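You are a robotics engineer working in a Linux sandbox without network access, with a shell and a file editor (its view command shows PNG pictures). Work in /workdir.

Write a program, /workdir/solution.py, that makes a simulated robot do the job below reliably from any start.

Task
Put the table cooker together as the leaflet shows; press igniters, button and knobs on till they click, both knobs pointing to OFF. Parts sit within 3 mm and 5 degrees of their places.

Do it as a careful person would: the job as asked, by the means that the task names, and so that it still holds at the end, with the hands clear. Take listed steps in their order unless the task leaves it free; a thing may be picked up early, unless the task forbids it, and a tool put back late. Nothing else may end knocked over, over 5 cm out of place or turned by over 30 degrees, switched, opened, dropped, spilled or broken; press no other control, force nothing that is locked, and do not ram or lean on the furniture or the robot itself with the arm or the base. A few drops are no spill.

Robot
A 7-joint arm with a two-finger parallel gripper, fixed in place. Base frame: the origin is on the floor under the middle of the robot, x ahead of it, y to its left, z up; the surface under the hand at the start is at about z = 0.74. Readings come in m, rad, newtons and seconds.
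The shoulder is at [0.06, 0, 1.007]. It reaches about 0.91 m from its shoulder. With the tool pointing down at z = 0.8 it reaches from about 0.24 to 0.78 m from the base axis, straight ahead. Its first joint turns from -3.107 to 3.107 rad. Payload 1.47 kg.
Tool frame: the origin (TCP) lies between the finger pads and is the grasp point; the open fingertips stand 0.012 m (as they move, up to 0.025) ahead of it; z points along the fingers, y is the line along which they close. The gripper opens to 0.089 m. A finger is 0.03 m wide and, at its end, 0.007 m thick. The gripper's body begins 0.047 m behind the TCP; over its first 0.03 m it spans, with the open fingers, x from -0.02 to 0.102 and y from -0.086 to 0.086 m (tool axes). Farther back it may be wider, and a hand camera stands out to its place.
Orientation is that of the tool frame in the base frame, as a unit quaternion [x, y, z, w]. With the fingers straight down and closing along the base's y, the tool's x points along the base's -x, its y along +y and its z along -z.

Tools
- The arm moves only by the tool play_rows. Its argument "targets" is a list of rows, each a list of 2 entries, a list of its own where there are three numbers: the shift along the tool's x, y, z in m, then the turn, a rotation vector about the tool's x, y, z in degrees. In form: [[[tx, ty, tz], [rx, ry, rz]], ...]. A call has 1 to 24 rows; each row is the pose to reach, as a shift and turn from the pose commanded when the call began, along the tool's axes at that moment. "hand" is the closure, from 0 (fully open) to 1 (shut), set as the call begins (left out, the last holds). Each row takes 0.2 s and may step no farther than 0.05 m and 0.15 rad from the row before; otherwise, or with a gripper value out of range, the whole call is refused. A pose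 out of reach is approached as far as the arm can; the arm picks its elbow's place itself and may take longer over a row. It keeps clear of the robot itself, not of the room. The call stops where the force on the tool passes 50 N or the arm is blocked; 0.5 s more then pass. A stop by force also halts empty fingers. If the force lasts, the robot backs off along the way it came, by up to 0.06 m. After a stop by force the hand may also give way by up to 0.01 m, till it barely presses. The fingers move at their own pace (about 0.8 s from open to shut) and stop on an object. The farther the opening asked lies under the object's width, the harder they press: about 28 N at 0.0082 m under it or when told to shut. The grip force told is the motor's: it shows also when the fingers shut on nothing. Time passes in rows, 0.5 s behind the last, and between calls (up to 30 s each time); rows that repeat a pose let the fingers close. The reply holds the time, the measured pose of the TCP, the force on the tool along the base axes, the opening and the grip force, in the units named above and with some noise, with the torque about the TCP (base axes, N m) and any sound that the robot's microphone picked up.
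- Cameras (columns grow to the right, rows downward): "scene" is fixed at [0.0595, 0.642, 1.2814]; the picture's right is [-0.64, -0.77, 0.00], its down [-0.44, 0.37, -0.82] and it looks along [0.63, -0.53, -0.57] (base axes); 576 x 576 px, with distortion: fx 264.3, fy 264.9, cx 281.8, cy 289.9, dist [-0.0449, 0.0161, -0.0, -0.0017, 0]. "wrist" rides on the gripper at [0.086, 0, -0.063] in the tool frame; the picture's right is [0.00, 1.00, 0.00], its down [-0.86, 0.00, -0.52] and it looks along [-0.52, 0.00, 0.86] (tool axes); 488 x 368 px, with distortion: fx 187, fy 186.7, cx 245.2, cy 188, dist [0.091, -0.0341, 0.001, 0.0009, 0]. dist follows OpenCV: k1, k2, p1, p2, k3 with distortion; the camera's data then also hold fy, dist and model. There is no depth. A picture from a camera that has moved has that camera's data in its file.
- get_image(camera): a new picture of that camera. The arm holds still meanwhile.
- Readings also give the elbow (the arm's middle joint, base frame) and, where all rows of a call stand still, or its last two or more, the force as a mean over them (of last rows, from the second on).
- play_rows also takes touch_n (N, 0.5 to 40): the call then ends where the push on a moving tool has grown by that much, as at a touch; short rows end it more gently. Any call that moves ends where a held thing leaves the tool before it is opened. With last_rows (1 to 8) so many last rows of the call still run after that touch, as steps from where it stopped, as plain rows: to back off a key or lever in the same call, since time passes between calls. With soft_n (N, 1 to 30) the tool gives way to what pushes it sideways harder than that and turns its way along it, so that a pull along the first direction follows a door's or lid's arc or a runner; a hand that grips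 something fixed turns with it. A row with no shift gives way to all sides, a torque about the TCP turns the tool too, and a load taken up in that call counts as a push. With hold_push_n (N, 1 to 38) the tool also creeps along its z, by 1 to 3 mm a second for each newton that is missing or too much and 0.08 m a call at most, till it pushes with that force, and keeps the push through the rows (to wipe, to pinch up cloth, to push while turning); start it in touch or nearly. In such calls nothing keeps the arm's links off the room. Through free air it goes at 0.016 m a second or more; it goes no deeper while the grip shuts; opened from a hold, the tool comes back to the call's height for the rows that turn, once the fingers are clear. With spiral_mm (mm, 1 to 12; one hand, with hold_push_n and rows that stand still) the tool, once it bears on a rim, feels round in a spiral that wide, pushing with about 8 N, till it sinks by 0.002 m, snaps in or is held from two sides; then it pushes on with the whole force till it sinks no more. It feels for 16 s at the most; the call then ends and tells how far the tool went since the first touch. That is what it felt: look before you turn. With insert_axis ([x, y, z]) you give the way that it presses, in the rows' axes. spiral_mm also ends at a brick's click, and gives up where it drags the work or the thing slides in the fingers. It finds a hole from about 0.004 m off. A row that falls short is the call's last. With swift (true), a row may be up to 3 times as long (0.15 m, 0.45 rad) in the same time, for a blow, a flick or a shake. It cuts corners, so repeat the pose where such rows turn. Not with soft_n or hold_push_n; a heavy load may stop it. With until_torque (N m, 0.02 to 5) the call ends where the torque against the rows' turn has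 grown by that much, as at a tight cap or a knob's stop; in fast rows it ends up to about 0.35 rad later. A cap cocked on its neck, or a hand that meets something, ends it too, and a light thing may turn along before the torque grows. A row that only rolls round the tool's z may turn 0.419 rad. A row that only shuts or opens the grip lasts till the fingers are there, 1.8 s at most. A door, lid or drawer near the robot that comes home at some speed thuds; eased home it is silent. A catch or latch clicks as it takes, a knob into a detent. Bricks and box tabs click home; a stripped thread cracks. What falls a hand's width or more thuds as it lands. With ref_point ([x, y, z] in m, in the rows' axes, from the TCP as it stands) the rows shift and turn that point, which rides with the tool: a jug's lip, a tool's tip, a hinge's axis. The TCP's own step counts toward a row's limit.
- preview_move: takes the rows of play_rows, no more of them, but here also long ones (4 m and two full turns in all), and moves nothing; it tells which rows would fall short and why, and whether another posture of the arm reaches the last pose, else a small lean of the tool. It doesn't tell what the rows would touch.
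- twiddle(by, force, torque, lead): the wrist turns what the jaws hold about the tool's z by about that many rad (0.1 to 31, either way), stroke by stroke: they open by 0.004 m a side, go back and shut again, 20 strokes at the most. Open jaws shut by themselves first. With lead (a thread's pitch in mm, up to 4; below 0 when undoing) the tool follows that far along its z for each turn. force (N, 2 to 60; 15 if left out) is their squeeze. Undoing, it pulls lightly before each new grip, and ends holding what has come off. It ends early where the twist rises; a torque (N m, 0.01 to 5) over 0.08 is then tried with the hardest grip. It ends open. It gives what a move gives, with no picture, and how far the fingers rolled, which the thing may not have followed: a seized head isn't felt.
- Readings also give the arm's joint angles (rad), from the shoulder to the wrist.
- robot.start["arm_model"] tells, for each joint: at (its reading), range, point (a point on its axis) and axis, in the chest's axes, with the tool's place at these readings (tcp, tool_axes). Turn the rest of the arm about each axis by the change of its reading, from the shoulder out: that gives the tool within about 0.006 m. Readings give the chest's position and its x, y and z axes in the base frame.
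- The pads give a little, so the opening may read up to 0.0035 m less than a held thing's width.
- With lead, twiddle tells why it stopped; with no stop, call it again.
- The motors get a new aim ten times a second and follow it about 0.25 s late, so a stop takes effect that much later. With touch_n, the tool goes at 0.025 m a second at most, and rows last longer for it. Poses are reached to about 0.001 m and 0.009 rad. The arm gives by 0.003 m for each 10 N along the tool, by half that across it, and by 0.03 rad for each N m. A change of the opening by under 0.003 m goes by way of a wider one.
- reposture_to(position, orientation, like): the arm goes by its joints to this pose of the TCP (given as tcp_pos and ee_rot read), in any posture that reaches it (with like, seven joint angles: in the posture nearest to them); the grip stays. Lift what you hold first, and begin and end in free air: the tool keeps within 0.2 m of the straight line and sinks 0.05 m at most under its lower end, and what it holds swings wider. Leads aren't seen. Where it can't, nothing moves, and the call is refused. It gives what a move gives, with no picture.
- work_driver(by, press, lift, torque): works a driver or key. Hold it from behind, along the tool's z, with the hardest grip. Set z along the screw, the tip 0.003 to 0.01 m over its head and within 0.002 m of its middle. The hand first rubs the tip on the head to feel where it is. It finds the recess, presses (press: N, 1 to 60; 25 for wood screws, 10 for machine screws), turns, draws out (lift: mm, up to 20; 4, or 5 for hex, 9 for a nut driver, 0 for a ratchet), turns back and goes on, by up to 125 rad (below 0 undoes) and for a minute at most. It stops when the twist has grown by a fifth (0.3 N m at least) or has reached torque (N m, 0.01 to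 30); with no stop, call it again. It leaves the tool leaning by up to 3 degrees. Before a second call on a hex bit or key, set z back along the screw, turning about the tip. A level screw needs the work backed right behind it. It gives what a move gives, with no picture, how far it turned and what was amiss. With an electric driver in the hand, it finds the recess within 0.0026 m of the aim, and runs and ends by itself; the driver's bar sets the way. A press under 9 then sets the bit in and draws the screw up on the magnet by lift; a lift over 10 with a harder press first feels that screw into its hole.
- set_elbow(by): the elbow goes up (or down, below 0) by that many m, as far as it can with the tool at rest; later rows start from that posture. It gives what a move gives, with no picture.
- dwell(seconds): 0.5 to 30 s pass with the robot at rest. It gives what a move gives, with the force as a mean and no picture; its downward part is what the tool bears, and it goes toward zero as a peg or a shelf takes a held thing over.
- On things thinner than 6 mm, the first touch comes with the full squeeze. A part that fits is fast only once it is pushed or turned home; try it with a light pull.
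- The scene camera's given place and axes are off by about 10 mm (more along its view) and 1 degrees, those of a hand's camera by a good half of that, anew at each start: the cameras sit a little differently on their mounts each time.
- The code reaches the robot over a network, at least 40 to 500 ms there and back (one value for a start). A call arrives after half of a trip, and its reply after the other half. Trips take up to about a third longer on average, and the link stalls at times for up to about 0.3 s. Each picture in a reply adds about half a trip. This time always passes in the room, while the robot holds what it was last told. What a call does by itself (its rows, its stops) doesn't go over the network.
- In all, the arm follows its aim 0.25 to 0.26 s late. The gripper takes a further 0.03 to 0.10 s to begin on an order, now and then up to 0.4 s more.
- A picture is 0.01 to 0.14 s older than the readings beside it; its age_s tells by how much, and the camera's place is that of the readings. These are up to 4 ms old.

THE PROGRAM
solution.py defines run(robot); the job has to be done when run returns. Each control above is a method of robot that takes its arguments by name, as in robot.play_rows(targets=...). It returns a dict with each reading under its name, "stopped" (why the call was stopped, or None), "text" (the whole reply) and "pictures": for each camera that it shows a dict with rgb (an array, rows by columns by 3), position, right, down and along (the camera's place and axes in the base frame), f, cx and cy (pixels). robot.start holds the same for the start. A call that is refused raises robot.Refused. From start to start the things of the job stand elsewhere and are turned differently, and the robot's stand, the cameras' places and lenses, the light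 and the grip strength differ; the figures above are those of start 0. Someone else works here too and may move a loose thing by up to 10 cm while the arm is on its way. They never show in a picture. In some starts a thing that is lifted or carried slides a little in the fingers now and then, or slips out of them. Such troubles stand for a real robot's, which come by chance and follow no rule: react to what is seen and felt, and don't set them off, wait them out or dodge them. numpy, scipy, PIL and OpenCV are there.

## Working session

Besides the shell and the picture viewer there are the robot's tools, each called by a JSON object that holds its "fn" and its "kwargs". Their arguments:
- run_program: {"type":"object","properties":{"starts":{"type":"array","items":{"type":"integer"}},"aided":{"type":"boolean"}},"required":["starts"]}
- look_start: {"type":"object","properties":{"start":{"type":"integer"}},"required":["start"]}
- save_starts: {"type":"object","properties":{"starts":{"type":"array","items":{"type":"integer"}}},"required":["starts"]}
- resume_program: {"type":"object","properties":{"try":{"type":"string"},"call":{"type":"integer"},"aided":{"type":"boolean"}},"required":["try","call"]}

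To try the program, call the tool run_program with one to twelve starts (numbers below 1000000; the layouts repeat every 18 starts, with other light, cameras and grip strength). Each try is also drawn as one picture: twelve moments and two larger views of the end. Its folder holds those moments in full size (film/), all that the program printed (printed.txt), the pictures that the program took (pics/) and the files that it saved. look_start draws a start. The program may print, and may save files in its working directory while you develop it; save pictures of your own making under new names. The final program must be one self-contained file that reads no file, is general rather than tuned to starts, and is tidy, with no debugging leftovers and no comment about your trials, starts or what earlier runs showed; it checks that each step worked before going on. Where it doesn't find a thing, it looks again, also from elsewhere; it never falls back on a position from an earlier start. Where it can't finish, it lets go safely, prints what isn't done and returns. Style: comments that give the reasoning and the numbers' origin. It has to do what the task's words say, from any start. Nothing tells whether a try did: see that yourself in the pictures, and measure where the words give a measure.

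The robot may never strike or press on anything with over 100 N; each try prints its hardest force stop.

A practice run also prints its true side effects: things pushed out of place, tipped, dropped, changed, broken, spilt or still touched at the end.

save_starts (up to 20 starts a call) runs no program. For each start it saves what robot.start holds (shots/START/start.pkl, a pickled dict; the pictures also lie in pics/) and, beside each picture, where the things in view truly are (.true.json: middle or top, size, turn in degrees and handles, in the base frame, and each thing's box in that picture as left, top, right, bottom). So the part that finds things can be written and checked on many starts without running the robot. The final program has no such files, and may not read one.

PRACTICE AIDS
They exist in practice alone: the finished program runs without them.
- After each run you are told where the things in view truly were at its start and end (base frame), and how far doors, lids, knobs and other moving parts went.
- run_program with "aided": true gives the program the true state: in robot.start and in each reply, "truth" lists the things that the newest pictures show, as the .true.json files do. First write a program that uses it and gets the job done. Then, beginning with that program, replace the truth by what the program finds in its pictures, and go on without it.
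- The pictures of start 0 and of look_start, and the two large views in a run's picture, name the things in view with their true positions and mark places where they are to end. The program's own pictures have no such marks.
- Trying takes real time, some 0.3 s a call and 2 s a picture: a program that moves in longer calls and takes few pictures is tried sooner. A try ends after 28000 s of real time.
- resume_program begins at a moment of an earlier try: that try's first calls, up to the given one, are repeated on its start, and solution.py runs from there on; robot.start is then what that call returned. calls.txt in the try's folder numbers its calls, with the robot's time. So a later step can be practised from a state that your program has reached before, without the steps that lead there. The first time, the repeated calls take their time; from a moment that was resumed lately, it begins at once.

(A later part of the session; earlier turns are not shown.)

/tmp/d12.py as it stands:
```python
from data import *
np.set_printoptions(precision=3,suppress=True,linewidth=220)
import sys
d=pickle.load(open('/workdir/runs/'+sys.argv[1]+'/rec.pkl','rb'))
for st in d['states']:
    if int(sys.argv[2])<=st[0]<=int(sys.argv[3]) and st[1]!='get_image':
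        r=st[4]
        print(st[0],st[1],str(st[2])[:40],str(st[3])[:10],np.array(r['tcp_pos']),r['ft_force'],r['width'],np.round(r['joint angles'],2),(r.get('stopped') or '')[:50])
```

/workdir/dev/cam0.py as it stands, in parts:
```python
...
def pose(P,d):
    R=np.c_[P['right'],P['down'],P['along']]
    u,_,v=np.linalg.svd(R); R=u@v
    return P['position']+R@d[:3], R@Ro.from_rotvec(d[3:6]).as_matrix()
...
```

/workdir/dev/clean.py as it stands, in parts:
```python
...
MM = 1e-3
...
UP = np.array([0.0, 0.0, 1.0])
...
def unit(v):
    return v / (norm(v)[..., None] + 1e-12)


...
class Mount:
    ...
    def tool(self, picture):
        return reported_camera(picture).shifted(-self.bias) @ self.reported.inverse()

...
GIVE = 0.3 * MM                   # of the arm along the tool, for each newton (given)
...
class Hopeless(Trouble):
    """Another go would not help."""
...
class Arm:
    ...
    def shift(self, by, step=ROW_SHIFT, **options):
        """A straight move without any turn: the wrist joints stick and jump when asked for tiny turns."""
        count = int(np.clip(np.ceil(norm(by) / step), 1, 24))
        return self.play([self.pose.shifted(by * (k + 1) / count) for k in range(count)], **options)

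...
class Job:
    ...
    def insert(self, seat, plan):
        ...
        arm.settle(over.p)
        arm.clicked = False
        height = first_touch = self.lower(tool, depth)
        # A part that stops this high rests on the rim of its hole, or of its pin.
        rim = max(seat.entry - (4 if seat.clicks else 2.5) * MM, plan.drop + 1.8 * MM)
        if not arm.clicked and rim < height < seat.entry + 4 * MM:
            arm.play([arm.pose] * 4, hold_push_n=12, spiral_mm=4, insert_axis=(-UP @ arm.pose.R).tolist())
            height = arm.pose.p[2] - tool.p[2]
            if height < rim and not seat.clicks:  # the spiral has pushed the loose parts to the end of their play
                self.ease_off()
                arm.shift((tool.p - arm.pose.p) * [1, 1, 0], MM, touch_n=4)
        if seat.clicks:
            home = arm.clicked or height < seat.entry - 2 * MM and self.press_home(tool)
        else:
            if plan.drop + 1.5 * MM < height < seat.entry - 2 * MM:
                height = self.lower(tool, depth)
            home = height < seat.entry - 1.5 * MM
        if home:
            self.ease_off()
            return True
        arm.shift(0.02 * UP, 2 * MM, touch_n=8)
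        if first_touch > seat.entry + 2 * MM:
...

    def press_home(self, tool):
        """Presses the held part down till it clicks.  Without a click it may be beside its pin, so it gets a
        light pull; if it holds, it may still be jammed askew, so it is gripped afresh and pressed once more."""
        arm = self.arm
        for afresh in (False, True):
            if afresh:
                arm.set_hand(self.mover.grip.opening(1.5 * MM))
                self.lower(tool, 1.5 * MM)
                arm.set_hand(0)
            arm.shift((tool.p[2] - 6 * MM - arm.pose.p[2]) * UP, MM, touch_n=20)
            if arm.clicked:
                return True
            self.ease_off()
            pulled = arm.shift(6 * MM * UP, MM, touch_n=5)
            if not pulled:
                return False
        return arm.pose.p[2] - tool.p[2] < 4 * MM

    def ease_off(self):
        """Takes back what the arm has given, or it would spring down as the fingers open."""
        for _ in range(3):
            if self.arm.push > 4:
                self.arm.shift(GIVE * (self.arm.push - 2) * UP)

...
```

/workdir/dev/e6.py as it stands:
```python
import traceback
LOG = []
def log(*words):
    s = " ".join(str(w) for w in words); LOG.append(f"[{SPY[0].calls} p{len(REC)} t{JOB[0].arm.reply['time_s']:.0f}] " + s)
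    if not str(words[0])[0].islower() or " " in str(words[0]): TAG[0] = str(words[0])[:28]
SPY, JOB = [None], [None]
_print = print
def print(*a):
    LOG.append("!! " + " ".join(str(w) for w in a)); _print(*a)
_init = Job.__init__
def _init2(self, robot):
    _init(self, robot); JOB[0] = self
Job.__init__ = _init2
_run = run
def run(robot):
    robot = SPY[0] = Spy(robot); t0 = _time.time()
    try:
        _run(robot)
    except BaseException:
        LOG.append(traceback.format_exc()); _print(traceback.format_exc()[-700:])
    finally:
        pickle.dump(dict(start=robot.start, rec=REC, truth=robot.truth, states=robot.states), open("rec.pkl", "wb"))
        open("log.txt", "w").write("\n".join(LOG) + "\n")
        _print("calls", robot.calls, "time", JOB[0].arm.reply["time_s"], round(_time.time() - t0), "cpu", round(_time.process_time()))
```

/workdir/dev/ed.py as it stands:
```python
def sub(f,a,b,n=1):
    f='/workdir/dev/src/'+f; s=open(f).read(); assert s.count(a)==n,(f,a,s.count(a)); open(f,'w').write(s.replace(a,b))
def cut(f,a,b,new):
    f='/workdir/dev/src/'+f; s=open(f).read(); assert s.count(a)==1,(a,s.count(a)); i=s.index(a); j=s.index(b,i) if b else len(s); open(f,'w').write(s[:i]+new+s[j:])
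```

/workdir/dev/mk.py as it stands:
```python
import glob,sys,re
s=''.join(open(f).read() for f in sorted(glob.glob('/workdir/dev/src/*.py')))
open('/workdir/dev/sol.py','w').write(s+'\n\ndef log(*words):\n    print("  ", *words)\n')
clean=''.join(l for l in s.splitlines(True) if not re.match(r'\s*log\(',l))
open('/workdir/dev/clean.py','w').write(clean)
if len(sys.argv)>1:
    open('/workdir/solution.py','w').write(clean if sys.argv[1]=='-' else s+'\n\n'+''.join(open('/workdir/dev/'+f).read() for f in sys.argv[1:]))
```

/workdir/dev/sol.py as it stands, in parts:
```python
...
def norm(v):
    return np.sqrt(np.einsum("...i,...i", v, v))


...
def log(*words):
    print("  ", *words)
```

```bash
cd /workdir/dev; cat src/g_parts.py
```

```text
# ------------------------------------------------------------ finding the parts

PLAUSIBLE, SURE = 0.27, 0.45  # a true part scores from 0.35 up, shadows and the table's rim mostly under 0.25


def best_views(views, point, screens, count):
    """The views that show the point nearest and most from above."""
    def nearness(view):
        return unit(view.camera.p - point)[2] / norm(view.camera.p - point)

    views = sorted(views, key=nearness, reverse=True)[:count + 3]
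    merits = np.array([nearness(view) * view.sees(point + grid(0.012, 0.012, 0.024), screens).mean() for view in views])
    return [views[i] for i in np.argsort(-merits)[:count] if merits[i] > 0.45 * merits.max()]


def colour_match(kind, pose, views, table, screens):
    """How much of the part's face has the right colour, from 0 to 1; highlights may spoil half of it.
    The table around the part tells how deep a shadow lies on it."""
    around = pose(kind.shape.height / 2 * UP) + (kind.shape.radius + 7 * MM) * level(ALL_ROUND)
    around[:, 2] = table.heights(around, []) + MM
    matches = []
    for view in views:
        own, ground = (sample(view.shades, view.project(points))[view.sees(points, hiding) > 0] for points, hiding
                       in ((kind.coloured(pose), screens), (around, [*screens, Body(kind.shape, pose)])))
        matches += list(table.likeness(own, kind.colour, table.light(ground)))
    return np.percentile(matches, 65) if matches else 0.0


def fallen_poses(kind, area, table, screens):
    """For each attitude in which a fallen part may rest, its origins and axes when it is let down on the
    points of the area's grid.  It stays tilted only on uneven ground; elsewhere the origin is not a number."""
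    gap = norm(area[1, 0] - area[0, 0])
    rim = int(np.hypot(kind.shape.radius, kind.shape.height) / gap) + 1
    wider = np.pad(area, ((rim, rim), (rim, rim), (0, 0)), "reflect", reflect_type="odd")
    ground = table.heights(wider.reshape(-1, 3), screens).reshape(wider.shape[:2])
    size = 2 * int(kind.shape.radius / gap) + 3
    even = (ndimage.maximum_filter(ground, size) == ndimage.minimum_filter(ground, size))[rim:-rim, rim:-rim]
    steps = np.array([area[1, 0] - area[0, 0], area[0, 1] - area[0, 0]]).T / gap ** 2
    middle = kind.shape.height / 2 * UP
    for tilt, count in ([(0, 1), (9, 6), (18, 10), (28, 12)] + [(42, 16), (58, 20), (74, 20), (90, 24)] * kind.small
                        + [(180, 1)] * (kind in BODIES + CAPS)):
        for yaw in np.arange(count) * 2 * np.pi / count:
            R = turn(tilt * DEG * level(yaw))
            # A disc on its edge may be wedged in a gap that the grid is too coarse for, so it counts as thinner.
            squeeze = [1, 1, 0.4 if kind.disc and tilt > 60 else 1]
            points, z = (kind.round_shape.surface - middle) * squeeze @ R.T, np.zeros(area.shape[:2])
            for (i, j), low in zip(np.round(points @ steps).astype(int) + rim, points[:, 2]):
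                z = np.maximum(z, ground[i:i + z.shape[0], j:j + z.shape[1]] - low)
            z[even & (tilt % 90 > 0)] = np.nan
            origins = np.column_stack([area.reshape(-1, 3)[:, :2], z.ravel()]) - R @ middle
            yield origins, np.tile(R[:, 2], (len(origins), 1))


def edge_map(kind, origins, axes, tiles, table):
    """How well the edges fit a part of this kind at each of these origins and axes.  Within a tile,
    those with nearly the same axis and height share one outline."""
    scores = np.zeros(len(origins))
    keys = np.round(np.column_stack([axes[:, :2] / 0.09, (origins[:, 2] - table.z) / 0.03])) @ [1, 100, 10000]
    for members, views in tiles:
        for key in np.unique(keys[members][np.isfinite(keys[members])]):
            group = members[keys[members] == key]
            R = align(UP, axes[group].mean(0))
            face = origins[group, None] + kind.coloured(Pose(R=R))[::len(kind.face) // 4]
            shades = np.hstack([sample(view.shades, view.project(face)) for view in views[:2]])  # one may glare
            group = group[table.likeness(shades, kind.colour).max(1) > 0.12]
            if len(group):
                pose = Pose(origins[group].mean(0), R)
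                match, seen = np.sum([edge_scores(kind.round_shape, pose, view, origins[group] - pose.p, (), 50)
                                      for view in views], 0)
                scores[group] = match / (seen + 0.4)
    return scores


def rests_flat(kind, pose, table, screens):
    """Whether the ground under the part's middle is the highest under it, and it rests on that ground.
    A pan support needs even ground under all of its feet."""
    middle = pose(kind.shape.height / 2 * UP)
    inner, outer = (table.heights(middle + r * level(ALL_ROUND), screens)
                    for r in (0.35 * kind.foot, kind.foot + 2 * MM))
    lowest = pose(kind.shape.surface)[:, 2].min()
    return ((outer if kind is SUPPORT else inner).min() > max(inner.max(), outer.max()) - 0.1 * MM
            and abs(lowest - inner.max()) < 2.5 * MM and abs(wrap(pose.tilt, np.pi / 2)) < 3 * DEG)


def laid_flat(kind, pose, table, screens):
    """A lying part's pose, made level and let down to the ground under its middle."""
    middle = pose(kind.shape.height / 2 * UP)
    middle[2] = table.heights(middle[None], screens)[0] + kind.shape.radius
    R = align(pose.axis, level(heading(pose.axis))) @ pose.R
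    return Pose(middle - kind.shape.height / 2 * R[:, 2], R)


def fit_part(kind, pose, views, table, screens):
    """The part with its pose refined.  Its score tells how well the edges and the colour agree."""
    def refine(pose, flat):
        sway = 0.002 if flat or kind is IGNITER and not pose.lying else min(0.12, 3 * MM / kind.foot)
        spreads = [0.004, 0.004, 0.0002 if flat else 0.002, sway, sway, 0.1 if kind.period or pose.lying else 1e-5]
        return fit_pose(kind.shape, pose, views, spreads, (3, 2, 1.5, 1), screens)

    def evidence(pose, shares):
        """How many more edge points fit than by chance, in the mean view."""
        return np.mean([len(seen_edges(kind.shape, pose, view, screens)[0]) for view in views] * (shares[:, 0] - 0.3))

    def end_for_end(pose):
        return Pose(pose((kind.barrel.z0 + kind.barrel.z1) * UP), pose.R @ turn([np.pi, 0, 0]))

    pose, shares = refine(pose, rests_flat(kind, pose, table, screens))
    if kind is KNOB and mark_contrast(pose, views) < 0:
        pose = Pose(pose.p, pose.R @ spin(np.pi))
    flat = False
    if abs(pose.tilt - np.pi / 2) < 20 * DEG:
        # An igniter's axis is only 5 mm over the ground, and pictures may tell its height no better.
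        level_fit = refine(laid_flat(kind, pose, table, screens), True)
        flat = level_fit[1][:, 0].mean() > shares[:, 0].mean() - (0.2 if kind is IGNITER else 0.05)
        pose, shares = level_fit if flat else (pose, shares)
    # A round part's outline is much the same from both ends; its marks tell which is the top.
    if kind.disc and not pose.lying:
        pose = end_for_end(pose) if other_face_up(kind, pose, views, table, screens) else pose
    elif pose.lying or pose.inverted:
        other = refine(end_for_end(pose), flat)
        if (groove_contrast(pose, views) if kind is IGNITER else port_contrast(kind, pose, views) if kind in CROWNS
                else evidence(pose, shares) + 2 - evidence(*other)) < 0:
            pose, shares = other
    share = shares[:, 0] @ shares[:, 1] / (shares[:, 1].sum() + 0.2)
    return Part(kind, pose, views, share * colour_match(kind, pose, views, table, screens) ** 0.5)


def line_contrast(line, aside, views):
    """How much brighter a line of points shows than its neighbours to both sides, summed over the views."""
    total = 0.0
    for view in views:
        middle, left, right = (sample(view.shades, view.project(line + k * aside))[:, 0].mean() for k in (0, 1, -1))
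        total += (middle - (left + right) / 2) * view.sees(line).min()
    return total


def mark_contrast(pose, views):
    """How much better a white line shows on the half of the knob's bar along its x than on the other.
    The line is only 2 mm wide, so it is sought up to 3 mm aside."""
    lines = [np.linspace([4, y, 20.6], [12, y, 20.6], 9) * MM for y in range(-3, 4)]
    return sum(half * max(line_contrast(pose(line * [half, 1, 1]), 3.5 * MM * pose.R[:, 1], [view]) for line in lines)
               for half in SIDES for view in views)


def groove_contrast(pose, views):
    """How much better the dark groove round a lying igniter shows 11.2 mm from its foot than as far from its top."""
    total = 0.0
    for view in views:
        across = unit(np.cross(pose.axis, view.camera.p - pose.p))
        arc = 5.1 * MM * level(spread(-0.5, 0.5, 0.25))[:, :2] @ [np.cross(across, pose.axis), across]
        for sign, z in ((-1, 11.2), (1, 6.6)):
            total += sign * line_contrast(pose(z * MM * UP) + arc, 2 * MM * pose.axis, [view])
    return total


def roughness(line, view):
    """How far the brightness at each of a line of points, about 1 mm apart, is from that of its neighbours."""
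    shades = sample(view.shades, view.project(line))[:, 0]
    return np.abs(shades - ndimage.gaussian_filter1d(shades, 2))


def port_contrast(kind, pose, views):
    """How much rougher a flame crown's rim shows near its top, where the ports are cut, than near its foot."""
    total = 0.0
    for view in views:
        arc = kind.barrel.r1 * level(heading(pose.local(view.camera.p)) + spread(-0.7, 0.7, 0.04))
        for sign, z in ((1, 9.3), (-1, 2.6)):
            total += sign * roughness(pose(arc + z * MM * UP), view).mean() * view.sees(pose(arc)).min()
    return total


def other_face_up(kind, pose, views, table, screens):
    """Whether a disc that lies flat is the other way up than this pose has it."""
    if kind in CAPS:  # its 7 mm spigot points up only if there is not half that room under it
        middle = pose(8.7 * MM * UP)
        room = middle[2] - 1.7 * MM - table.heights(middle[None], [table.cooker])[0]
        return (room < 3.5 * MM and abs(pose.axis[2]) > np.cos(8 * DEG)) != pose.inverted
    # From within 0.21 m, the ports make a crown's top ten times as rough near its rim as near its bore.
    z = 0 if pose.inverted else kind.shape.height
    rim, bore = (pose(circle(r, z, MM)[0]) for r in (kind.barrel.r1 - 2 * MM, kind.barrel.r0 + 3.5 * MM))
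    excess = [np.median(roughness(rim, view)) - 3.5 * np.median(roughness(bore, view)) for view in views
              if norm(view.camera.p - pose.p) < 0.21 and view.sees(rim, screens).mean() > 0.8]
    return bool(excess) and (sum(excess) > 0) == pose.inverted


def perched(part, screens):
    """Whether it would lie on top of a small loose part, from where it would have slid off."""
    return any(isinstance(other, Part) and other.kind.small and not other.seat and other.score > SURE
               and norm((part.middle - other.middle)[:2]) < other.shape.radius for other in screens)


def sightings(kinds, views, table, area, screens, spare=3, fallen=False):
    """Likely parts of these kinds on the area's grid, the best first.  None of them run into each other.
    They stand on the table or on a board; if fallen, they may lie on anything and in any way."""
    points = area.reshape(-1, 3)
    vacant = np.arange(len(points))
    if not fallen:
        vacant = vacant[np.all([body.shape.distance(body.pose.local(points)) > 0.003 for body in table.fixtures], 0)]
    tops = np.column_stack([points[:, :2], table.heights(points, [table.cooker]) + 0.015])
    keys = np.floor(points[vacant, :2] / 0.06) @ [1, 100]
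    tiles = [vacant[keys == key] for key in np.unique(keys)]
    tiles = [(members, best_views(views, tops[members].mean(0), table.fixtures, 2 + fallen)) for members in tiles]
    found = []
    for kind in kinds:
        peaks = []
        for origins, axes in fallen_poses(kind, area, table, screens) if fallen else [table.resting(points, kind.foot)]:
            scores = edge_map(kind, origins, axes, [tile for tile in tiles if tile[1]], table)
            best = (scores == ndimage.maximum_filter(scores.reshape(area.shape[:2]), 7).ravel()) & (scores > 0.12)
            peaks += zip(scores[best], origins[best], axes[best])
        # The kinds come by size.  What clearly is a larger part is not searched for smaller ones.
        taken = screens + [part for part in found if part.score > 0.4 and part.shape.radius > 1.5 * kind.shape.radius]
        hopefuls = []
        for score, origin, axis in sorted(peaks, key=lambda peak: -peak[0]):
            part = Part(kind, Pose(origin, align(UP, axis)))
            if len(hopefuls) == (40 if fallen else 20):
                break
            if not (perched(part, screens) if fallen else any(map(part.overlaps, taken))):
                part.views = best_views(views, part.middle, table.fixtures, 4)
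                if part.views:
                    part.score = score * colour_match(kind, part.pose, part.views, table, screens) ** 0.5
                    hopefuls.append(part)
        for part in sorted(hopefuls, key=lambda part: -part.score)[:kind.count + spare]:
            if kind.period:
                turns = turns_about(part.pose.axis, kind.period / 2 / DEG, 4 if kind is SUPPORT else 12)
                part.pose = best_match(kind.shape, part.pose, part.views, grid(2 * MM, 2 * MM, MM), turns, screens)[0]
            elif not fallen:  # more views than a tile's two place it better
                part.pose = best_match(kind.shape, part.pose, part.views, grid(5 * MM, 5 * MM, MM))[0]
            found.append(fit_part(kind, part.pose, part.views, table, screens))
    chosen = []
    for part in sorted(found, key=lambda part: -part.score):
        if part.score > PLAUSIBLE and not any(part.overlaps(other) for other in ([] if fallen else screens) + chosen):
            chosen.append(part)
    return chosen
```

```bash
cd /workdir/runs; cat > /tmp/d14.py <<'EOF'
import glob,re
import numpy as np
E={'igniter':9,'ring':11,'body':15,'crown':5.5,'cap':6,'support':7.5,'knob':8,'button':8}
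n=0
for f in sorted(glob.glob('0[23]*/log.txt')):
    if f[:3] in ('030','031') or '029_start158' in f: continue
    L=open(f).read().split('\n'); name=''; h=None
    for i,l in enumerate(L):
        m=re.search(r'\] (.*) (direct|halt) R.*lean (\d+) (\d+)',l)
        if m: name=m.group(1); lean=m.group(4)
        m=re.search(r'\] touch ([-\d.]+) drop ([\d.]+)',l)
        if m: h=float(m.group(1)); drop=float(m.group(2)); sp=''
        m=re.search(r'\] spiral \[(.*?)\]',l)
        if m: h=float(m.group(1).split()[2]); sp='spiral'
        if '] seated' in l and h is not None:
            k=name.split()[-1]; n+=1
            again='] seated' in L[i+1]
            if k not in('knob','button','igniter') and (h-drop>1.7 or again): print(f[:12],name,lean,h,drop,sp,'|',l.split('seated')[1],'|',L[i+1].split('seated')[1] if again else '', 'BAD' if any("doesn't sit" in x for x in L[i:i+5]) else '')
            h=None
print(n)
EOF
python3 /tmp/d14.py | cut -c1-210
```

```text
026_start128 right pan support 0 1.8 0.0  |  [-1.  -1.1  0. ] [ 0.  0. -0.] [0.74 0.73 0.74]  |  
027_start136 small burner body 0 6.3 0.0  |  [-0.3 -0.1  0. ] [ 0.  0. -0.] [0.82 0.81 0.81]  |  
027_start138 large burner body 40 4.7 0.0  |  [0.2 0.3 0. ] [-0.  0. -0.] [0.68 0.71 0.71]  |  
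027_start139 small burner body 0 1.9 0.0  |  [-0.6  0.   0. ] [-0.  0.  0.] [0.8  0.82 0.82]  |  
027_start155 small burner body 0 9.1 0.0  |  [-0.3 -0.1  0. ] [-0.  0. -0.] [0.79 0.82 0.82]  |  
028_start143 left pan support 0 1.8 0.0  |  [-0.   0.4  0.1] [ 0.  -0.  -0.1] [0.68 0.68 0.68]  |  
029_start152 right pan support 0 3.6 0.0  |  [-0.8  0.7  0.1] [ 0.   0.  -0.2] [0.7  0.7  0.69]  |  
029_start168 small burner body 56 8.9 0.0  |  [-0.6  0.  -0. ] [ 0.  0. -0.] [0.86 0.82 0.82]  |  
032_start147 large burner body 0 2.1 0.0  |  [-0.5 -0.1  0. ] [-0.  0. -0.] [0.66 0.75 0.76]  |  
033_start161 small burner body 0 7.4 0.0  |  [ 0.4 -0.3  0. ] [ 0.  0. -0.] [0.84 0.84 0.84]  |  
034_start182 right drip ring 0 8.0 6.0  |  [ 0.1 -0.9  0.2] [-0.  0. -0.] [0.88 0.87 0.87]  |  
035_start183 small flame crown 0 -2.0 0.0 spiral |  [-2.7 -1.4  0. ] [-2.7  1.2  0. ] [0.57 0.51 0.71]  |  [-1.9 -0.6  0.2] [-0. -0. -0.] [0.68 0.68 0.69]  
035_start183 large flame cap 0 -0.6 2.0 spiral |  [ 3.3 -0.2  0. ] [-1.7  0.7  0. ] [0.42 0.51 0.68]  |  [ 2.9 -0.4  0.1] [-0.4  1.4  0. ] [0.31 0.45 0.63]  
035_start185 small burner body 0 6.1 0.0  |  [0.  0.5 0. ] [ 0.  0. -0.] [0.87 0.87 0.87]  |  
035_start187 large burner body 0 4.7 2.0  |  [ 0.4 -0.5  0.1] [-0.  0. -0.] [0.76 0.75 0.75]  |  
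035_start200 large flame crown 30 3.2 0.0 spiral |  [-9.7  3.7  0. ] [-0.5  0.9  0. ] [0.19 0.23 0.34]  |  [-2.4  2.5  0.1] [ 0.5  0.7 -0. ] [0.29 0.29 0.42]  BAD
035_start209 right pan support 0 3.0 0.0  |  [-1.2 -0.4  0. ] [-0.  -0.   0.1] [0.71 0.72 0.73]  |  
950
```

```bash
cd /workdir/runs; awk '/large burner body/{f=1} /left pan support/{f=0} f' 035_start183/log.txt | cut -c1-150
```

```text
[130 p33 t220] large burner body direct R 0.37 tilt 0 lean 0 0 roll 0.1 0.1 [0.283 0.451 0.786]
[132 p34 t224] hover [0.2 0.4 0.1] 0 0.74 0.66 3
[137 p34 t232] grip 41.5 41.8 [ 0.1 -0.5 -0.1] [-0.5, 0.2, -0.4]
[141 p35 t237] in hand [0.76 0.59] [ 1.1  0.1 -0.6] [ 0.1  0.1 -0. ] 1.3
[141 p35 t237] cooker [ 0.3 -0.2  0. ] 0.63
[146 p35 t243] over [-0.3  0.5 -0.1] [-0.1 -0.2  0. ]
[147 p35 t246] touch 1.0 drop 2.0 False
[151 p36 t250] seated [0.2 0.3 0. ] [-0.  0. -0.] [0.69 0.67 0.67] 
[151 p36 t250] small burner body direct R 0.72 tilt 21 lean 1 20 roll -0.3 0.8 [0.404 0.332 0.786]
[153 p37 t254] hover [ 0.2  0.1 -0.2] 21 0.72 0.74 3
[160 p37 t263] grip 32.8 34.0 [ 0.   0.3 -0. ] [-0.3, 0.8, 0.6]
[164 p38 t270] in hand [0.77 0.6 ] [ 0.8  0.1 -0.2] [ 0.  -0.6  0. ] 0.8
[164 p38 t270] cooker [-0.6 -0.8  0. ] 0.86
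[169 p38 t275] over [ 1.2 -0.4  0.1] [-0.2 -0.3 -0.2]
[170 p38 t277] touch 14.6 drop 0.0 False
[171 p38 t288] spiral [-1.7 -0.3 -1.4] False stopped in row 4: it sank and bears again, or is held from t
[172 p38 t289] centred [-0.9  0.1 -1.4]
[176 p39 t293] seated [ 0.5 -0.2  0. ] [ 0.  0. -0.] [0.89 0.91 0.92] 
[176 p39 t293] large flame crown direct R 0.62 tilt 0 lean 0 0 roll 0.1 0.1 [0.283 0.451 0.808]
[178 p40 t299] hover [-0.3 -0.3  0.2] 0 0.55 0.56 3
[183 p40 t307] grip 55.6 56.0 [-0.5  0.2 -0.4] [0.4, -0.4, 2.3]
[187 p41 t312] in hand [0.55 0.37] [-0.2  0.1 -0.1] [ 0.2 -0.3  0. ] 0.3
[187 p41 t312] cooker [-0.  -0.5  0. ] 0.64
[192 p41 t318] over [ 0.2  1.1 -0.5] [-0.2  0.3 -0.3]
[193 p41 t320] touch 0.2 drop 0.0 False
[197 p42 t324] seated [0.1 0.9 0. ] [-0.  0. -0.] [0.57 0.63 0.66] 
[197 p42 t324] small flame crown direct R 0.61 tilt 0 lean 0 0 roll -0.1 -0.0 [0.404 0.332 0.808]
[199 p43 t328] hover [ 0.2  0.  -0. ] 0 0.54 0.66 3
[207 p43 t339] grip 44.2 44.0 [-0.6  0.3  0.3] [-0.1, -0.5, -0.7]
[211 p44 t344] in hand [0.58 0.25] [ 0.3  0.1 -0.3] [-0.  -0.7 -0. ] 0.4
[211 p44 t344] cooker [-0.7 -0.9  0. ] 0.75
[214 p44 t348] over [-0.   0.2 -0.3] [-0.   0.1  0. ]
[215 p44 t350] touch 4.1 drop 0.0 False
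[216 p44 t368] spiral [-2.  -1.8 -2. ] False None
[219 p44 t371] centred [-1.9 -1.2 -1.8]
[223 p45 t375] seated [-2.7 -1.4  0. ] [-2.7  1.2  0. ] [0.57 0.51 0.71] 
[229 p48 t385] seated [-1.9 -0.6  0.2] [-0. -0. -0.] [0.68 0.68 0.69] 
[229 p48 t385] large flame cap direct R 0.53 tilt 0 lean 0 0 roll -0.0 0.1 [0.283 0.451 0.814]
[231 p49 t391] hover [0.5 0.1 0.1] 0 0.8 0.79 3
[235 p49 t398] grip 57.5 57.6 [ 0.  -0.5 -0.3] [0.4, -0.8, 0.0]
[240 p50 t404] in hand [0.8  0.64] [-0.2  0.  -0.5] [ 0.1 -0.3  0. ] 0.5
[240 p50 t404] cooker [ 0.1 -0.7  0. ] 0.75
[245 p50 t410] over [-0.9 -0.4 -0.9] [ 0.3 -0.1 -0.5]
[246 p50 t412] touch 5.6 drop 2.0 False
[247 p50 t430] spiral [ 2.8 -0.7 -0.6] False None
[250 p50 t433] centred [ 2.5 -1.7 -0.6]
[254 p51 t438] seated [ 3.3 -0.2  0. ] [-1.7  0.7  0. ] [0.42 0.51 0.68] 
[260 p54 t448] seated [ 2.9 -0.4  0.1] [-0.4  1.4  0. ] [0.31 0.45 0.63] 
[260 p54 t448] small flame cap direct R 0.33 tilt 0 lean 0 0 roll -0.0 -0.0 [0.404 0.332 0.814]
[262 p55 t452] hover [-0.3  0.   0. ] 0 0.89 0.86 3
[267 p55 t460] grip 46.0 45.6 [ 0.1  0.1 -0.3] [0.4, -0.2, -1.0]
[271 p56 t465] in hand [0.75 0.58] [-0.5 -0.  -0.3] [-0.3 -0.5 -0. ] 0.6
[271 p56 t465] cooker [-0.8 -0.8  0. ] 0.89
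[276 p56 t471] over [0.3 0.3 0.3] [ 0.1 -0.2  0.3]
[277 p56 t473] touch 5.9 drop 2.0 False
[278 p56 t478] spiral [ 0.8 -1.  -0.3] False stopped in row 4: it sank and bears again, or is held from t
[279 p56 t479] centred [ 0.2 -0.6 -0.4]
[283 p57 t483] seated [ 0.6 -0.4  0. ] [-0.  0. -0.] [0.68 0.68 0.78] 
[407 p75 t658] review large burner body 0
[407 p75 t658] review large flame crown 0
[407 p75 t658] review large flame cap 3
[407 p75 t658] seated [ 1.8 -0.4  0.1] [-0.  0. -0.] [0.58 0.61 0.63] 
```

```bash
cd /workdir/runs; ls 035_start183; cat > /tmp/d14.py <<'EOF'
import glob,re
import numpy as np
from collections import defaultdict
D=defaultdict(list); C=[]
for f in sorted(glob.glob('0[23]*/log.txt')):
    if f[:3] in ('030','031') or '029_start158' in f: continue
    L=open(f).read().split('\n'); name=''
    for i,l in enumerate(L):
        m=re.search(r'\] (.*) (direct|halt) R',l) 
        if m: name=m.group(1).split()[-1]; sp=False
        m=re.search(r'review (.*) \d',l)
        if m: name='rev '+m.group(1).split()[-1]; sp=False
        if '] spiral' in l: sp=True
        m=re.search(r'centred \[(.*?)\]',l)
        if m: C.append((name,round(np.hypot(*np.array(m.group(1).split(),float)[:2]),1), 'None' in L[i-1]))
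        m=re.search(r'seated \[(.*?)\]',l)
        if m: D[name+(' sp' if sp else '')].append(round(float(np.linalg.norm(np.array(m.group(1).split(),float))),1))
for k,v in sorted(D.items()): print(k,len(v),np.median(v),sorted(v)[-6:])
print([(a,float(b),c) for a,b,c in C])
EOF
python3 /tmp/d14.py | cut -c1-3000
```

```text
calls.txt
film
film.png
log.txt
pics
printed.txt
rec.pkl
solution.py
body 120 0.5 [1.0, 1.1, 1.1, 1.1, 1.2, 1.3]
body sp 14 0.5 [0.6, 0.8, 0.9, 0.9, 1.1, 1.7]
button 28 0.8 [0.9, 0.9, 0.9, 0.9, 0.9, 1.0]
button sp 31 0.9 [1.1, 1.1, 1.2, 1.2, 1.4, 1.4]
cap 122 0.8 [1.5, 1.5, 1.7, 1.7, 2.0, 2.1]
cap sp 10 1.15 [1.1, 1.2, 1.4, 1.8, 2.9, 3.3]
crown 126 0.8 [1.5, 1.5, 1.5, 1.6, 1.6, 2.0]
crown sp 11 1.4 [1.4, 1.6, 2.0, 3.0, 3.5, 10.4]
igniter 86 0.5 [1.1, 1.2, 1.3, 1.3, 1.4, 1.4]
igniter sp 43 0.6 [0.9, 0.9, 1.0, 1.0, 1.3, 1.5]
knob 52 0.5 [0.9, 0.9, 1.0, 1.0, 1.1, 1.2]
knob sp 67 0.7 [1.3, 1.3, 1.3, 1.4, 1.6, 1.6]
rev cap 133 0.7 [1.6, 1.8, 1.9, 1.9, 2.0, 2.7]
rev crown 4 0.75 [0.3, 0.5, 1.0, 1.3]
rev ring 125 0.8 [1.6, 1.6, 1.7, 1.7, 1.7, 2.0]
rev support 121 0.9 [1.8, 1.8, 1.9, 1.9, 2.1, 2.2]
ring 122 0.9 [1.6, 1.6, 1.6, 1.7, 1.7, 2.0]
support 119 0.9 [1.7, 1.7, 1.7, 1.7, 1.8, 2.3]
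support sp 1 0.9 [0.9]
[('body', 0.7, False), ('crown', 1.1, False), ('body', 0.4, False), ('crown', 1.1, False), ('support', 0.2, False), ('body', 0.5, False), ('cap', 0.7, False), ('body', 0.6, False), ('cap', 0.9, False), ('body', 1.7, True), ('crown', 1.8, False), ('body', 1.6, False), ('crown', 2.5, True), ('body', 0.1, False), ('body', 0.7, False), ('crown', 1.0, True), ('body', 1.3, False), ('ring', 0.9, True), ('body', 0.8, False), ('cap', 0.6, False), ('cap', 0.6, False), ('cap', 0.6, False), ('crown', 1.1, False), ('cap', 2.8, True), ('body', 0.9, False), ('crown', 2.2, True), ('cap', 3.0, True), ('cap', 0.6, False), ('body', 2.8, True), ('body', 1.1, False), ('crown', 0.2, False), ('body', 1.4, False), ('cap', 1.1, False)]
```

```bash
cd /workdir/dev; export OMP_NUM_THREADS=1 OPENBLAS_NUM_THREADS=1; cp -r src src_bak11; cat > /tmp/p1.py <<'EOF'
from ed import *
sub('i_job.py','''            if height < rim and not seat.clicks:  # the spiral has pushed the loose parts to the end of their play
                self.ease_off()
                arm.shift((tool.p - arm.pose.p) * [1, 1, 0], MM, touch_n=4)
                log("centred", np.round((arm.pose.p - tool.p) / MM, 1))
''','''            if height < rim and not seat.clicks:
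                self.centre(tool)
                log("centred", np.round((arm.pose.p - tool.p) / MM, 1), arm.reply["ft_force"])
''')
sub('i_job.py','''    def press_home(self, tool):''','''    def centre(self, tool):
        """The spiral pushes a stack of loose parts to the end of their play, which adds up to 3 mm.  This draws
        them back, in steps of 1 mm and with no more than a few newtons."""
        arm = self.arm
        self.ease_off()
        for _ in range(6):
            off = (tool.p - arm.pose.p) * [1, 1, 0]
            if norm(off) < 0.6 * MM or unit(off) @ arm.reply["ft_force"] < -4:
                break
            arm.shift(MM * unit(off) + GIVE * max(arm.push, 0) * UP)

    def press_home(self, tool):''')
EOF
PYTHONPATH=.:$PYTHONPATH python3 /tmp/p1.py; python3 mk.py; awk 'length>120' clean.py;  PYTHONPATH=.:$PYTHONPATH python3 /tmp/d12.py 035_start183 214 222;  PYTHONPATH=.:$PYTHONPATH python3 /tmp/d12.py 035_start183 245 252; cd ../runs; grep -B3 -A12 "2.8 6.7 1.8" 034_start172/log.txt | cut -c1-220; grep -A32 "left drip ring direct" 033_start162/log.txt | cut -c1-160 | head -50
```

```text
214 play_rows 1 {'targets' [0.404 0.332 0.844] [-0.2, -0.8, 0.6] 0.0442 [ 0.45  0.21  0.32  2.18 -0.09  0.77  0.04] 
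215 play_rows 9 {'targets' [0.404 0.332 0.838] [-0.5, -0.8, 0.3] 0.0442 [ 0.45  0.22  0.32  2.18 -0.1   0.76  0.05] stopped in row 8: the force on the tool changed by
216 play_rows 4 {'targets' [0.402 0.33  0.832] [3.6, -0.8, 6.0] 0.0442 [ 0.45  0.22  0.32  2.21 -0.11  0.72  0.08] 
217 play_rows 1 {'targets' [0.401 0.33  0.832] [3.5, 0.0, 4.6] 0.0442 [ 0.45  0.22  0.32  2.21 -0.11  0.72  0.08] 
218 play_rows 1 {'targets' [0.401 0.33  0.832] [5.0, -1.1, 2.5] 0.0442 [ 0.45  0.22  0.32  2.21 -0.11  0.72  0.08] 
219 play_rows 3 {'targets' [0.402 0.33  0.832] [0.0, 1.2, 1.3] 0.0442 [ 0.45  0.22  0.32  2.21 -0.11  0.72  0.08] stopped in row 3: the force on the tool changed by
220 play_rows 1 {'targets' [0.402 0.33  0.832] [-0.1, 0.7, -0.5] 0.0499 [ 0.45  0.22  0.32  2.21 -0.11  0.72  0.08] 
221 play_rows 3 {'targets' [0.401 0.33  0.848] [0.2, -0.5, -1.1] 0.0499 [ 0.45  0.19  0.33  2.19 -0.09  0.76  0.06] 
222 play_rows 2 {'targets' [0.401 0.329 0.886] [-0.3, 0.1, -0.9] 0.0499 [ 0.44  0.11  0.34  2.16 -0.05  0.87  0.03] 
245 play_rows 1 {'targets' [0.282 0.451 0.85 ] [-0.4, -0.2, -0.9] 0.0575 [ 0.96  0.26  0.16  2.08 -0.05  0.8   0.11] 
246 play_rows 6 {'targets' [0.282 0.451 0.846] [0.2, -0.6, -0.5] 0.0575 [ 0.96  0.26  0.16  2.09 -0.05  0.79  0.11] stopped in row 6: the force on the tool changed by
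247 play_rows 4 {'targets' [0.286 0.451 0.84 ] [-3.7, 3.7, 5.3] 0.0575 [ 0.94  0.28  0.17  2.08 -0.06  0.78  0.09] 
248 play_rows 1 {'targets' [0.286 0.451 0.84 ] [-4.5, 3.0, 5.4] 0.0575 [ 0.94  0.28  0.17  2.08 -0.06  0.78  0.09] 
249 play_rows 1 {'targets' [0.286 0.45  0.84 ] [-4.3, 5.4, 3.3] 0.0575 [ 0.94  0.28  0.18  2.09 -0.06  0.77  0.09] 
250 play_rows 4 {'targets' [0.286 0.45  0.84 ] [-0.8, 2.7, 1.8] 0.0575 [ 0.94  0.28  0.17  2.09 -0.06  0.78  0.09] 
251 play_rows 1 {'targets' [0.285 0.45  0.839] [0.1, 0.2, 0.1] 0.0641 [ 0.94  0.28  0.17  2.09 -0.07  0.78  0.09] 
252 play_rows 3 {'targets' [0.287 0.449 0.854] [0.1, -0.4, 0.7] 0.0641 [ 0.94  0.25  0.18  2.08 -0.06  0.81  0.09] 
[87 p26 t147] cooker [-0.2  0.1  0. ] 0.91
[92 p26 t152] over [ 0.2 -0.2  0.9] [-0.1  0.  -0.3]
[93 p26 t153] touch 9.0 drop 0.0 False
[94 p26 t169] spiral [2.8 6.7 1.8] False stopped in row 4: it sank and bears again, or is held from t
[95 p26 t171] push [4.2 7.  1.7] False [-5.5, 0.9, 15.1]
[98 p26 t174] pull [3.5 6.9 2. ] stopped in row 3: the force on the tool changed by as much as was asked; the commanded pose now lies on the row's line, as far along as the tool got
[102 p26 t180] push [4.2 6.6 1.9] False [0.0, -0.3, 1.1]
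[103 p26 t182] pull [3.7 6.2 6.8] 
[106 p27 t185] in hand [0.56 0.39] [ 0.3 -0.2 -0. ] [-0.1  0.9  0. ] 0.4
[106 p27 t185] cooker [-0.2 -0.1  0. ] 0.82
[111 p27 t190] over [-0.7 -1.   0.7] [-0.2  0.   0.1]
[112 p27 t191] touch 11.0 drop 0.0 False
[113 p27 t194] spiral [0.6 0.  1.9] True stopped in row 4: it sank and bears again, or is held from t
[117 p28 t197] seated [-0.5  0.2  0. ] [ 0.  0. -0.] [0.83 0.81 0.81] 
[117 p28 t197] left drip ring direct R 0.76 tilt 8 lean 2 10 roll -0.5 0.1 [0.47  0.119 0.789]
[119 p29 t202] hover [-0.3  0.  -0.2] 8 0.59 0.64 2
[93 p27 t153] left drip ring direct R 0.87 tilt 0 lean 40 40 roll -0.0 -0.2 [0.569 0.269 0.788]
!! left drip ring: the small burner body was no longer where it had been seen
[102 p31 t168] left drip ring direct R 0.87 tilt 0 lean 40 40 roll -0.6 0.0 [0.569 0.269 0.788]
[104 p32 t175] hover [ 0.2 -0.   0.1] 0 0.71 0.67 3
[111 p32 t184] grip 21.5 25.5 [ 0.5  0.  -0.3] [0.3, -0.4, 0.0]
[115 p33 t191] in hand [0.52 0.61] [ 0.8  0.4 -2.9] [-0.3  1.7 -0.3] 3.4
[117 p34 t193] in hand [0.83 0.64] [-0.1  0.1  0.1] [0.1 0.2 0. ] 0.3
[117 p34 t193] cooker [ 1.4 -0.7  0. ] 0.76
[122 p34 t198] over [ 0.1 -0.2  0.4] [ 0.4 -0.   0.3]
[123 p34 t200] touch 9.8 drop 8.0 False
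[124 p34 t217] spiral [-1.2  2.6  9.7] False None
[126 p34 t219] centred [-0.1  0.9  9.9]
[129 p35 t223] in hand [0.79 0.61] [ 0.6  0.1 -0. ] [-0.3  0.5 -0.3] 0.9
[129 p35 t223] cooker [0.5 0.2 0. ] 0.78
[134 p35 t228] over [-0.5 -0.6  0.3] [-0.2 -0.   0.1]
[135 p35 t230] touch 10.3 drop 8.0 False
[136 p35 t248] spiral [-3.   1.1 10.2] False None
[139 p36 t251] in hand [0.8  0.58] [ 0.3  0.  -0. ] [-0.5  0.9 -0.4] 0.9
[139 p36 t251] cooker [0.1 0.2 0. ] 0.7
[144 p36 t256] over [-0.1  0.5  0.7] [ 0.4 -0.  -0.1]
[145 p36 t258] touch 10.3 drop 8.0 False
[146 p36 t275] spiral [-1.4  2.4 10.1] False None
!! left drip ring: it didn't go into its place
[149 p36 t287] set down 3.7 0.0
[152 p36 t290] left drip ring direct R 0.73 tilt 2 lean 2 0 roll -0.0 -0.1 [0.571 0.269 0.788]
[154 p37 t296] hover [-0.3 -0.1 -0.6] 0 0.65 0.7 3
[158 p37 t302] grip 25.7 25.5 [-0.5  0.1 -0.1] [-0.1, 0.1, 0.0]
[162 p38 t308] in hand [0.88 0.71] [-0.3  0.4 -0.1] [ 0.5 -0.3 -0.1] 0.8
[162 p38 t308] cooker [-0.9  0.3  0. ] 0.66
[167 p38 t313] over [0.2 0.6 0.1] [-0.   0.1  0. ]
[168 p38 t315] touch 6.0 drop 6.0 False
[172 p39 t318] seated [-0.7  1.   0.1] [ 0.  0. -0.] [0.89 0.82 0.82] 
[178 p42 t328] fallen [([0.584, -0.136, 0.753], 0, -16, np.float64(0.72))]
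[178 p42 t328] right drip ring direct R 0.6 tilt 0 lean 0 0 roll -0.1 0.1 [0.572 0.099 0.788]
[180 p43 t334] hover [ 0.  -0.1  0.2] 0 0.72 0.73 3
[184 p43 t340] grip 25.9 25.5 [-0.2  0.2 -0.4] [-0.6, -0.3, 1.1]
[188 p44 t346] in hand [0.88 0.71] [ 0.2  0.3 -0.5] [ 0.1 -0.   0.1] 0.7
[188 p44 t346] cooker [-2.  -0.1  0. ] 0.79
[193 p44 t351] over [-0.1 -0.6  0.6] [ 0.1  0.1 -0.2]
[194 p44 t354] touch 6.1 drop 6.0 False
[198 p45 t357] seated [-1.3  0.1  0.1] [ 0.  0. -0.] [0.84 0.89 0.89] 
[198 p45 t357] large burner body direct R 0.87 tilt 0 lean 30 30 roll 0.1 0.3 [0.569 0.269 0.785]
[200 p46 t361] hover [-0.  -0.3 -0. ] 0 0.66 0.65 3
[205 p46 t369] grip 41.6 41.8 [-0.6  0.5  0.4] [-0.4, -0.4, 0.1]
[209 p47 t375] in hand [0.88 0.72] [ 0.1  0.4 -0.7] [-0.1  0.6 -0.1] 0.8
[209 p47 t375] cooker [1.6 0.6 0. ] 0.76
[214 p47 t380] over [-0.2 -0.7 -1.2] [ 0.   0.2 -0.1]
[215 p47 t384] touch 0.3 drop 0.0 False
[219 p48 t387] seated [0.2 0.2 0. ] [-0.  0. -0.] [0.69 0.69 0.69] 
[219 p48 t387] small burner body direct R 0.51 tilt 0 lean 0 0 roll -0.1 -0.1 [0.572 0.099 0.785]
```

```bash
cd /workdir/dev; cat > /tmp/p1.py <<'EOF'
from ed import *
sub('i_job.py','''        if seat.clicks:
            raise Hopeless(f"the {seat.name} has clicked on, but doesn't look right")
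''','''        if seat.clicks and self.arm.clicked:  # it is fast, and can't be taken off again without force
            print(f"The {seat.name} has clicked on, but the pictures leave in doubt whether it sits right.")
            return True
''')
EOF
PYTHONPATH=.:$PYTHONPATH python3 /tmp/p1.py; python3 mk.py; awk 'length>120' clean.py; python3 mk.py rec.py e6.py
```

```text
(no output)
```

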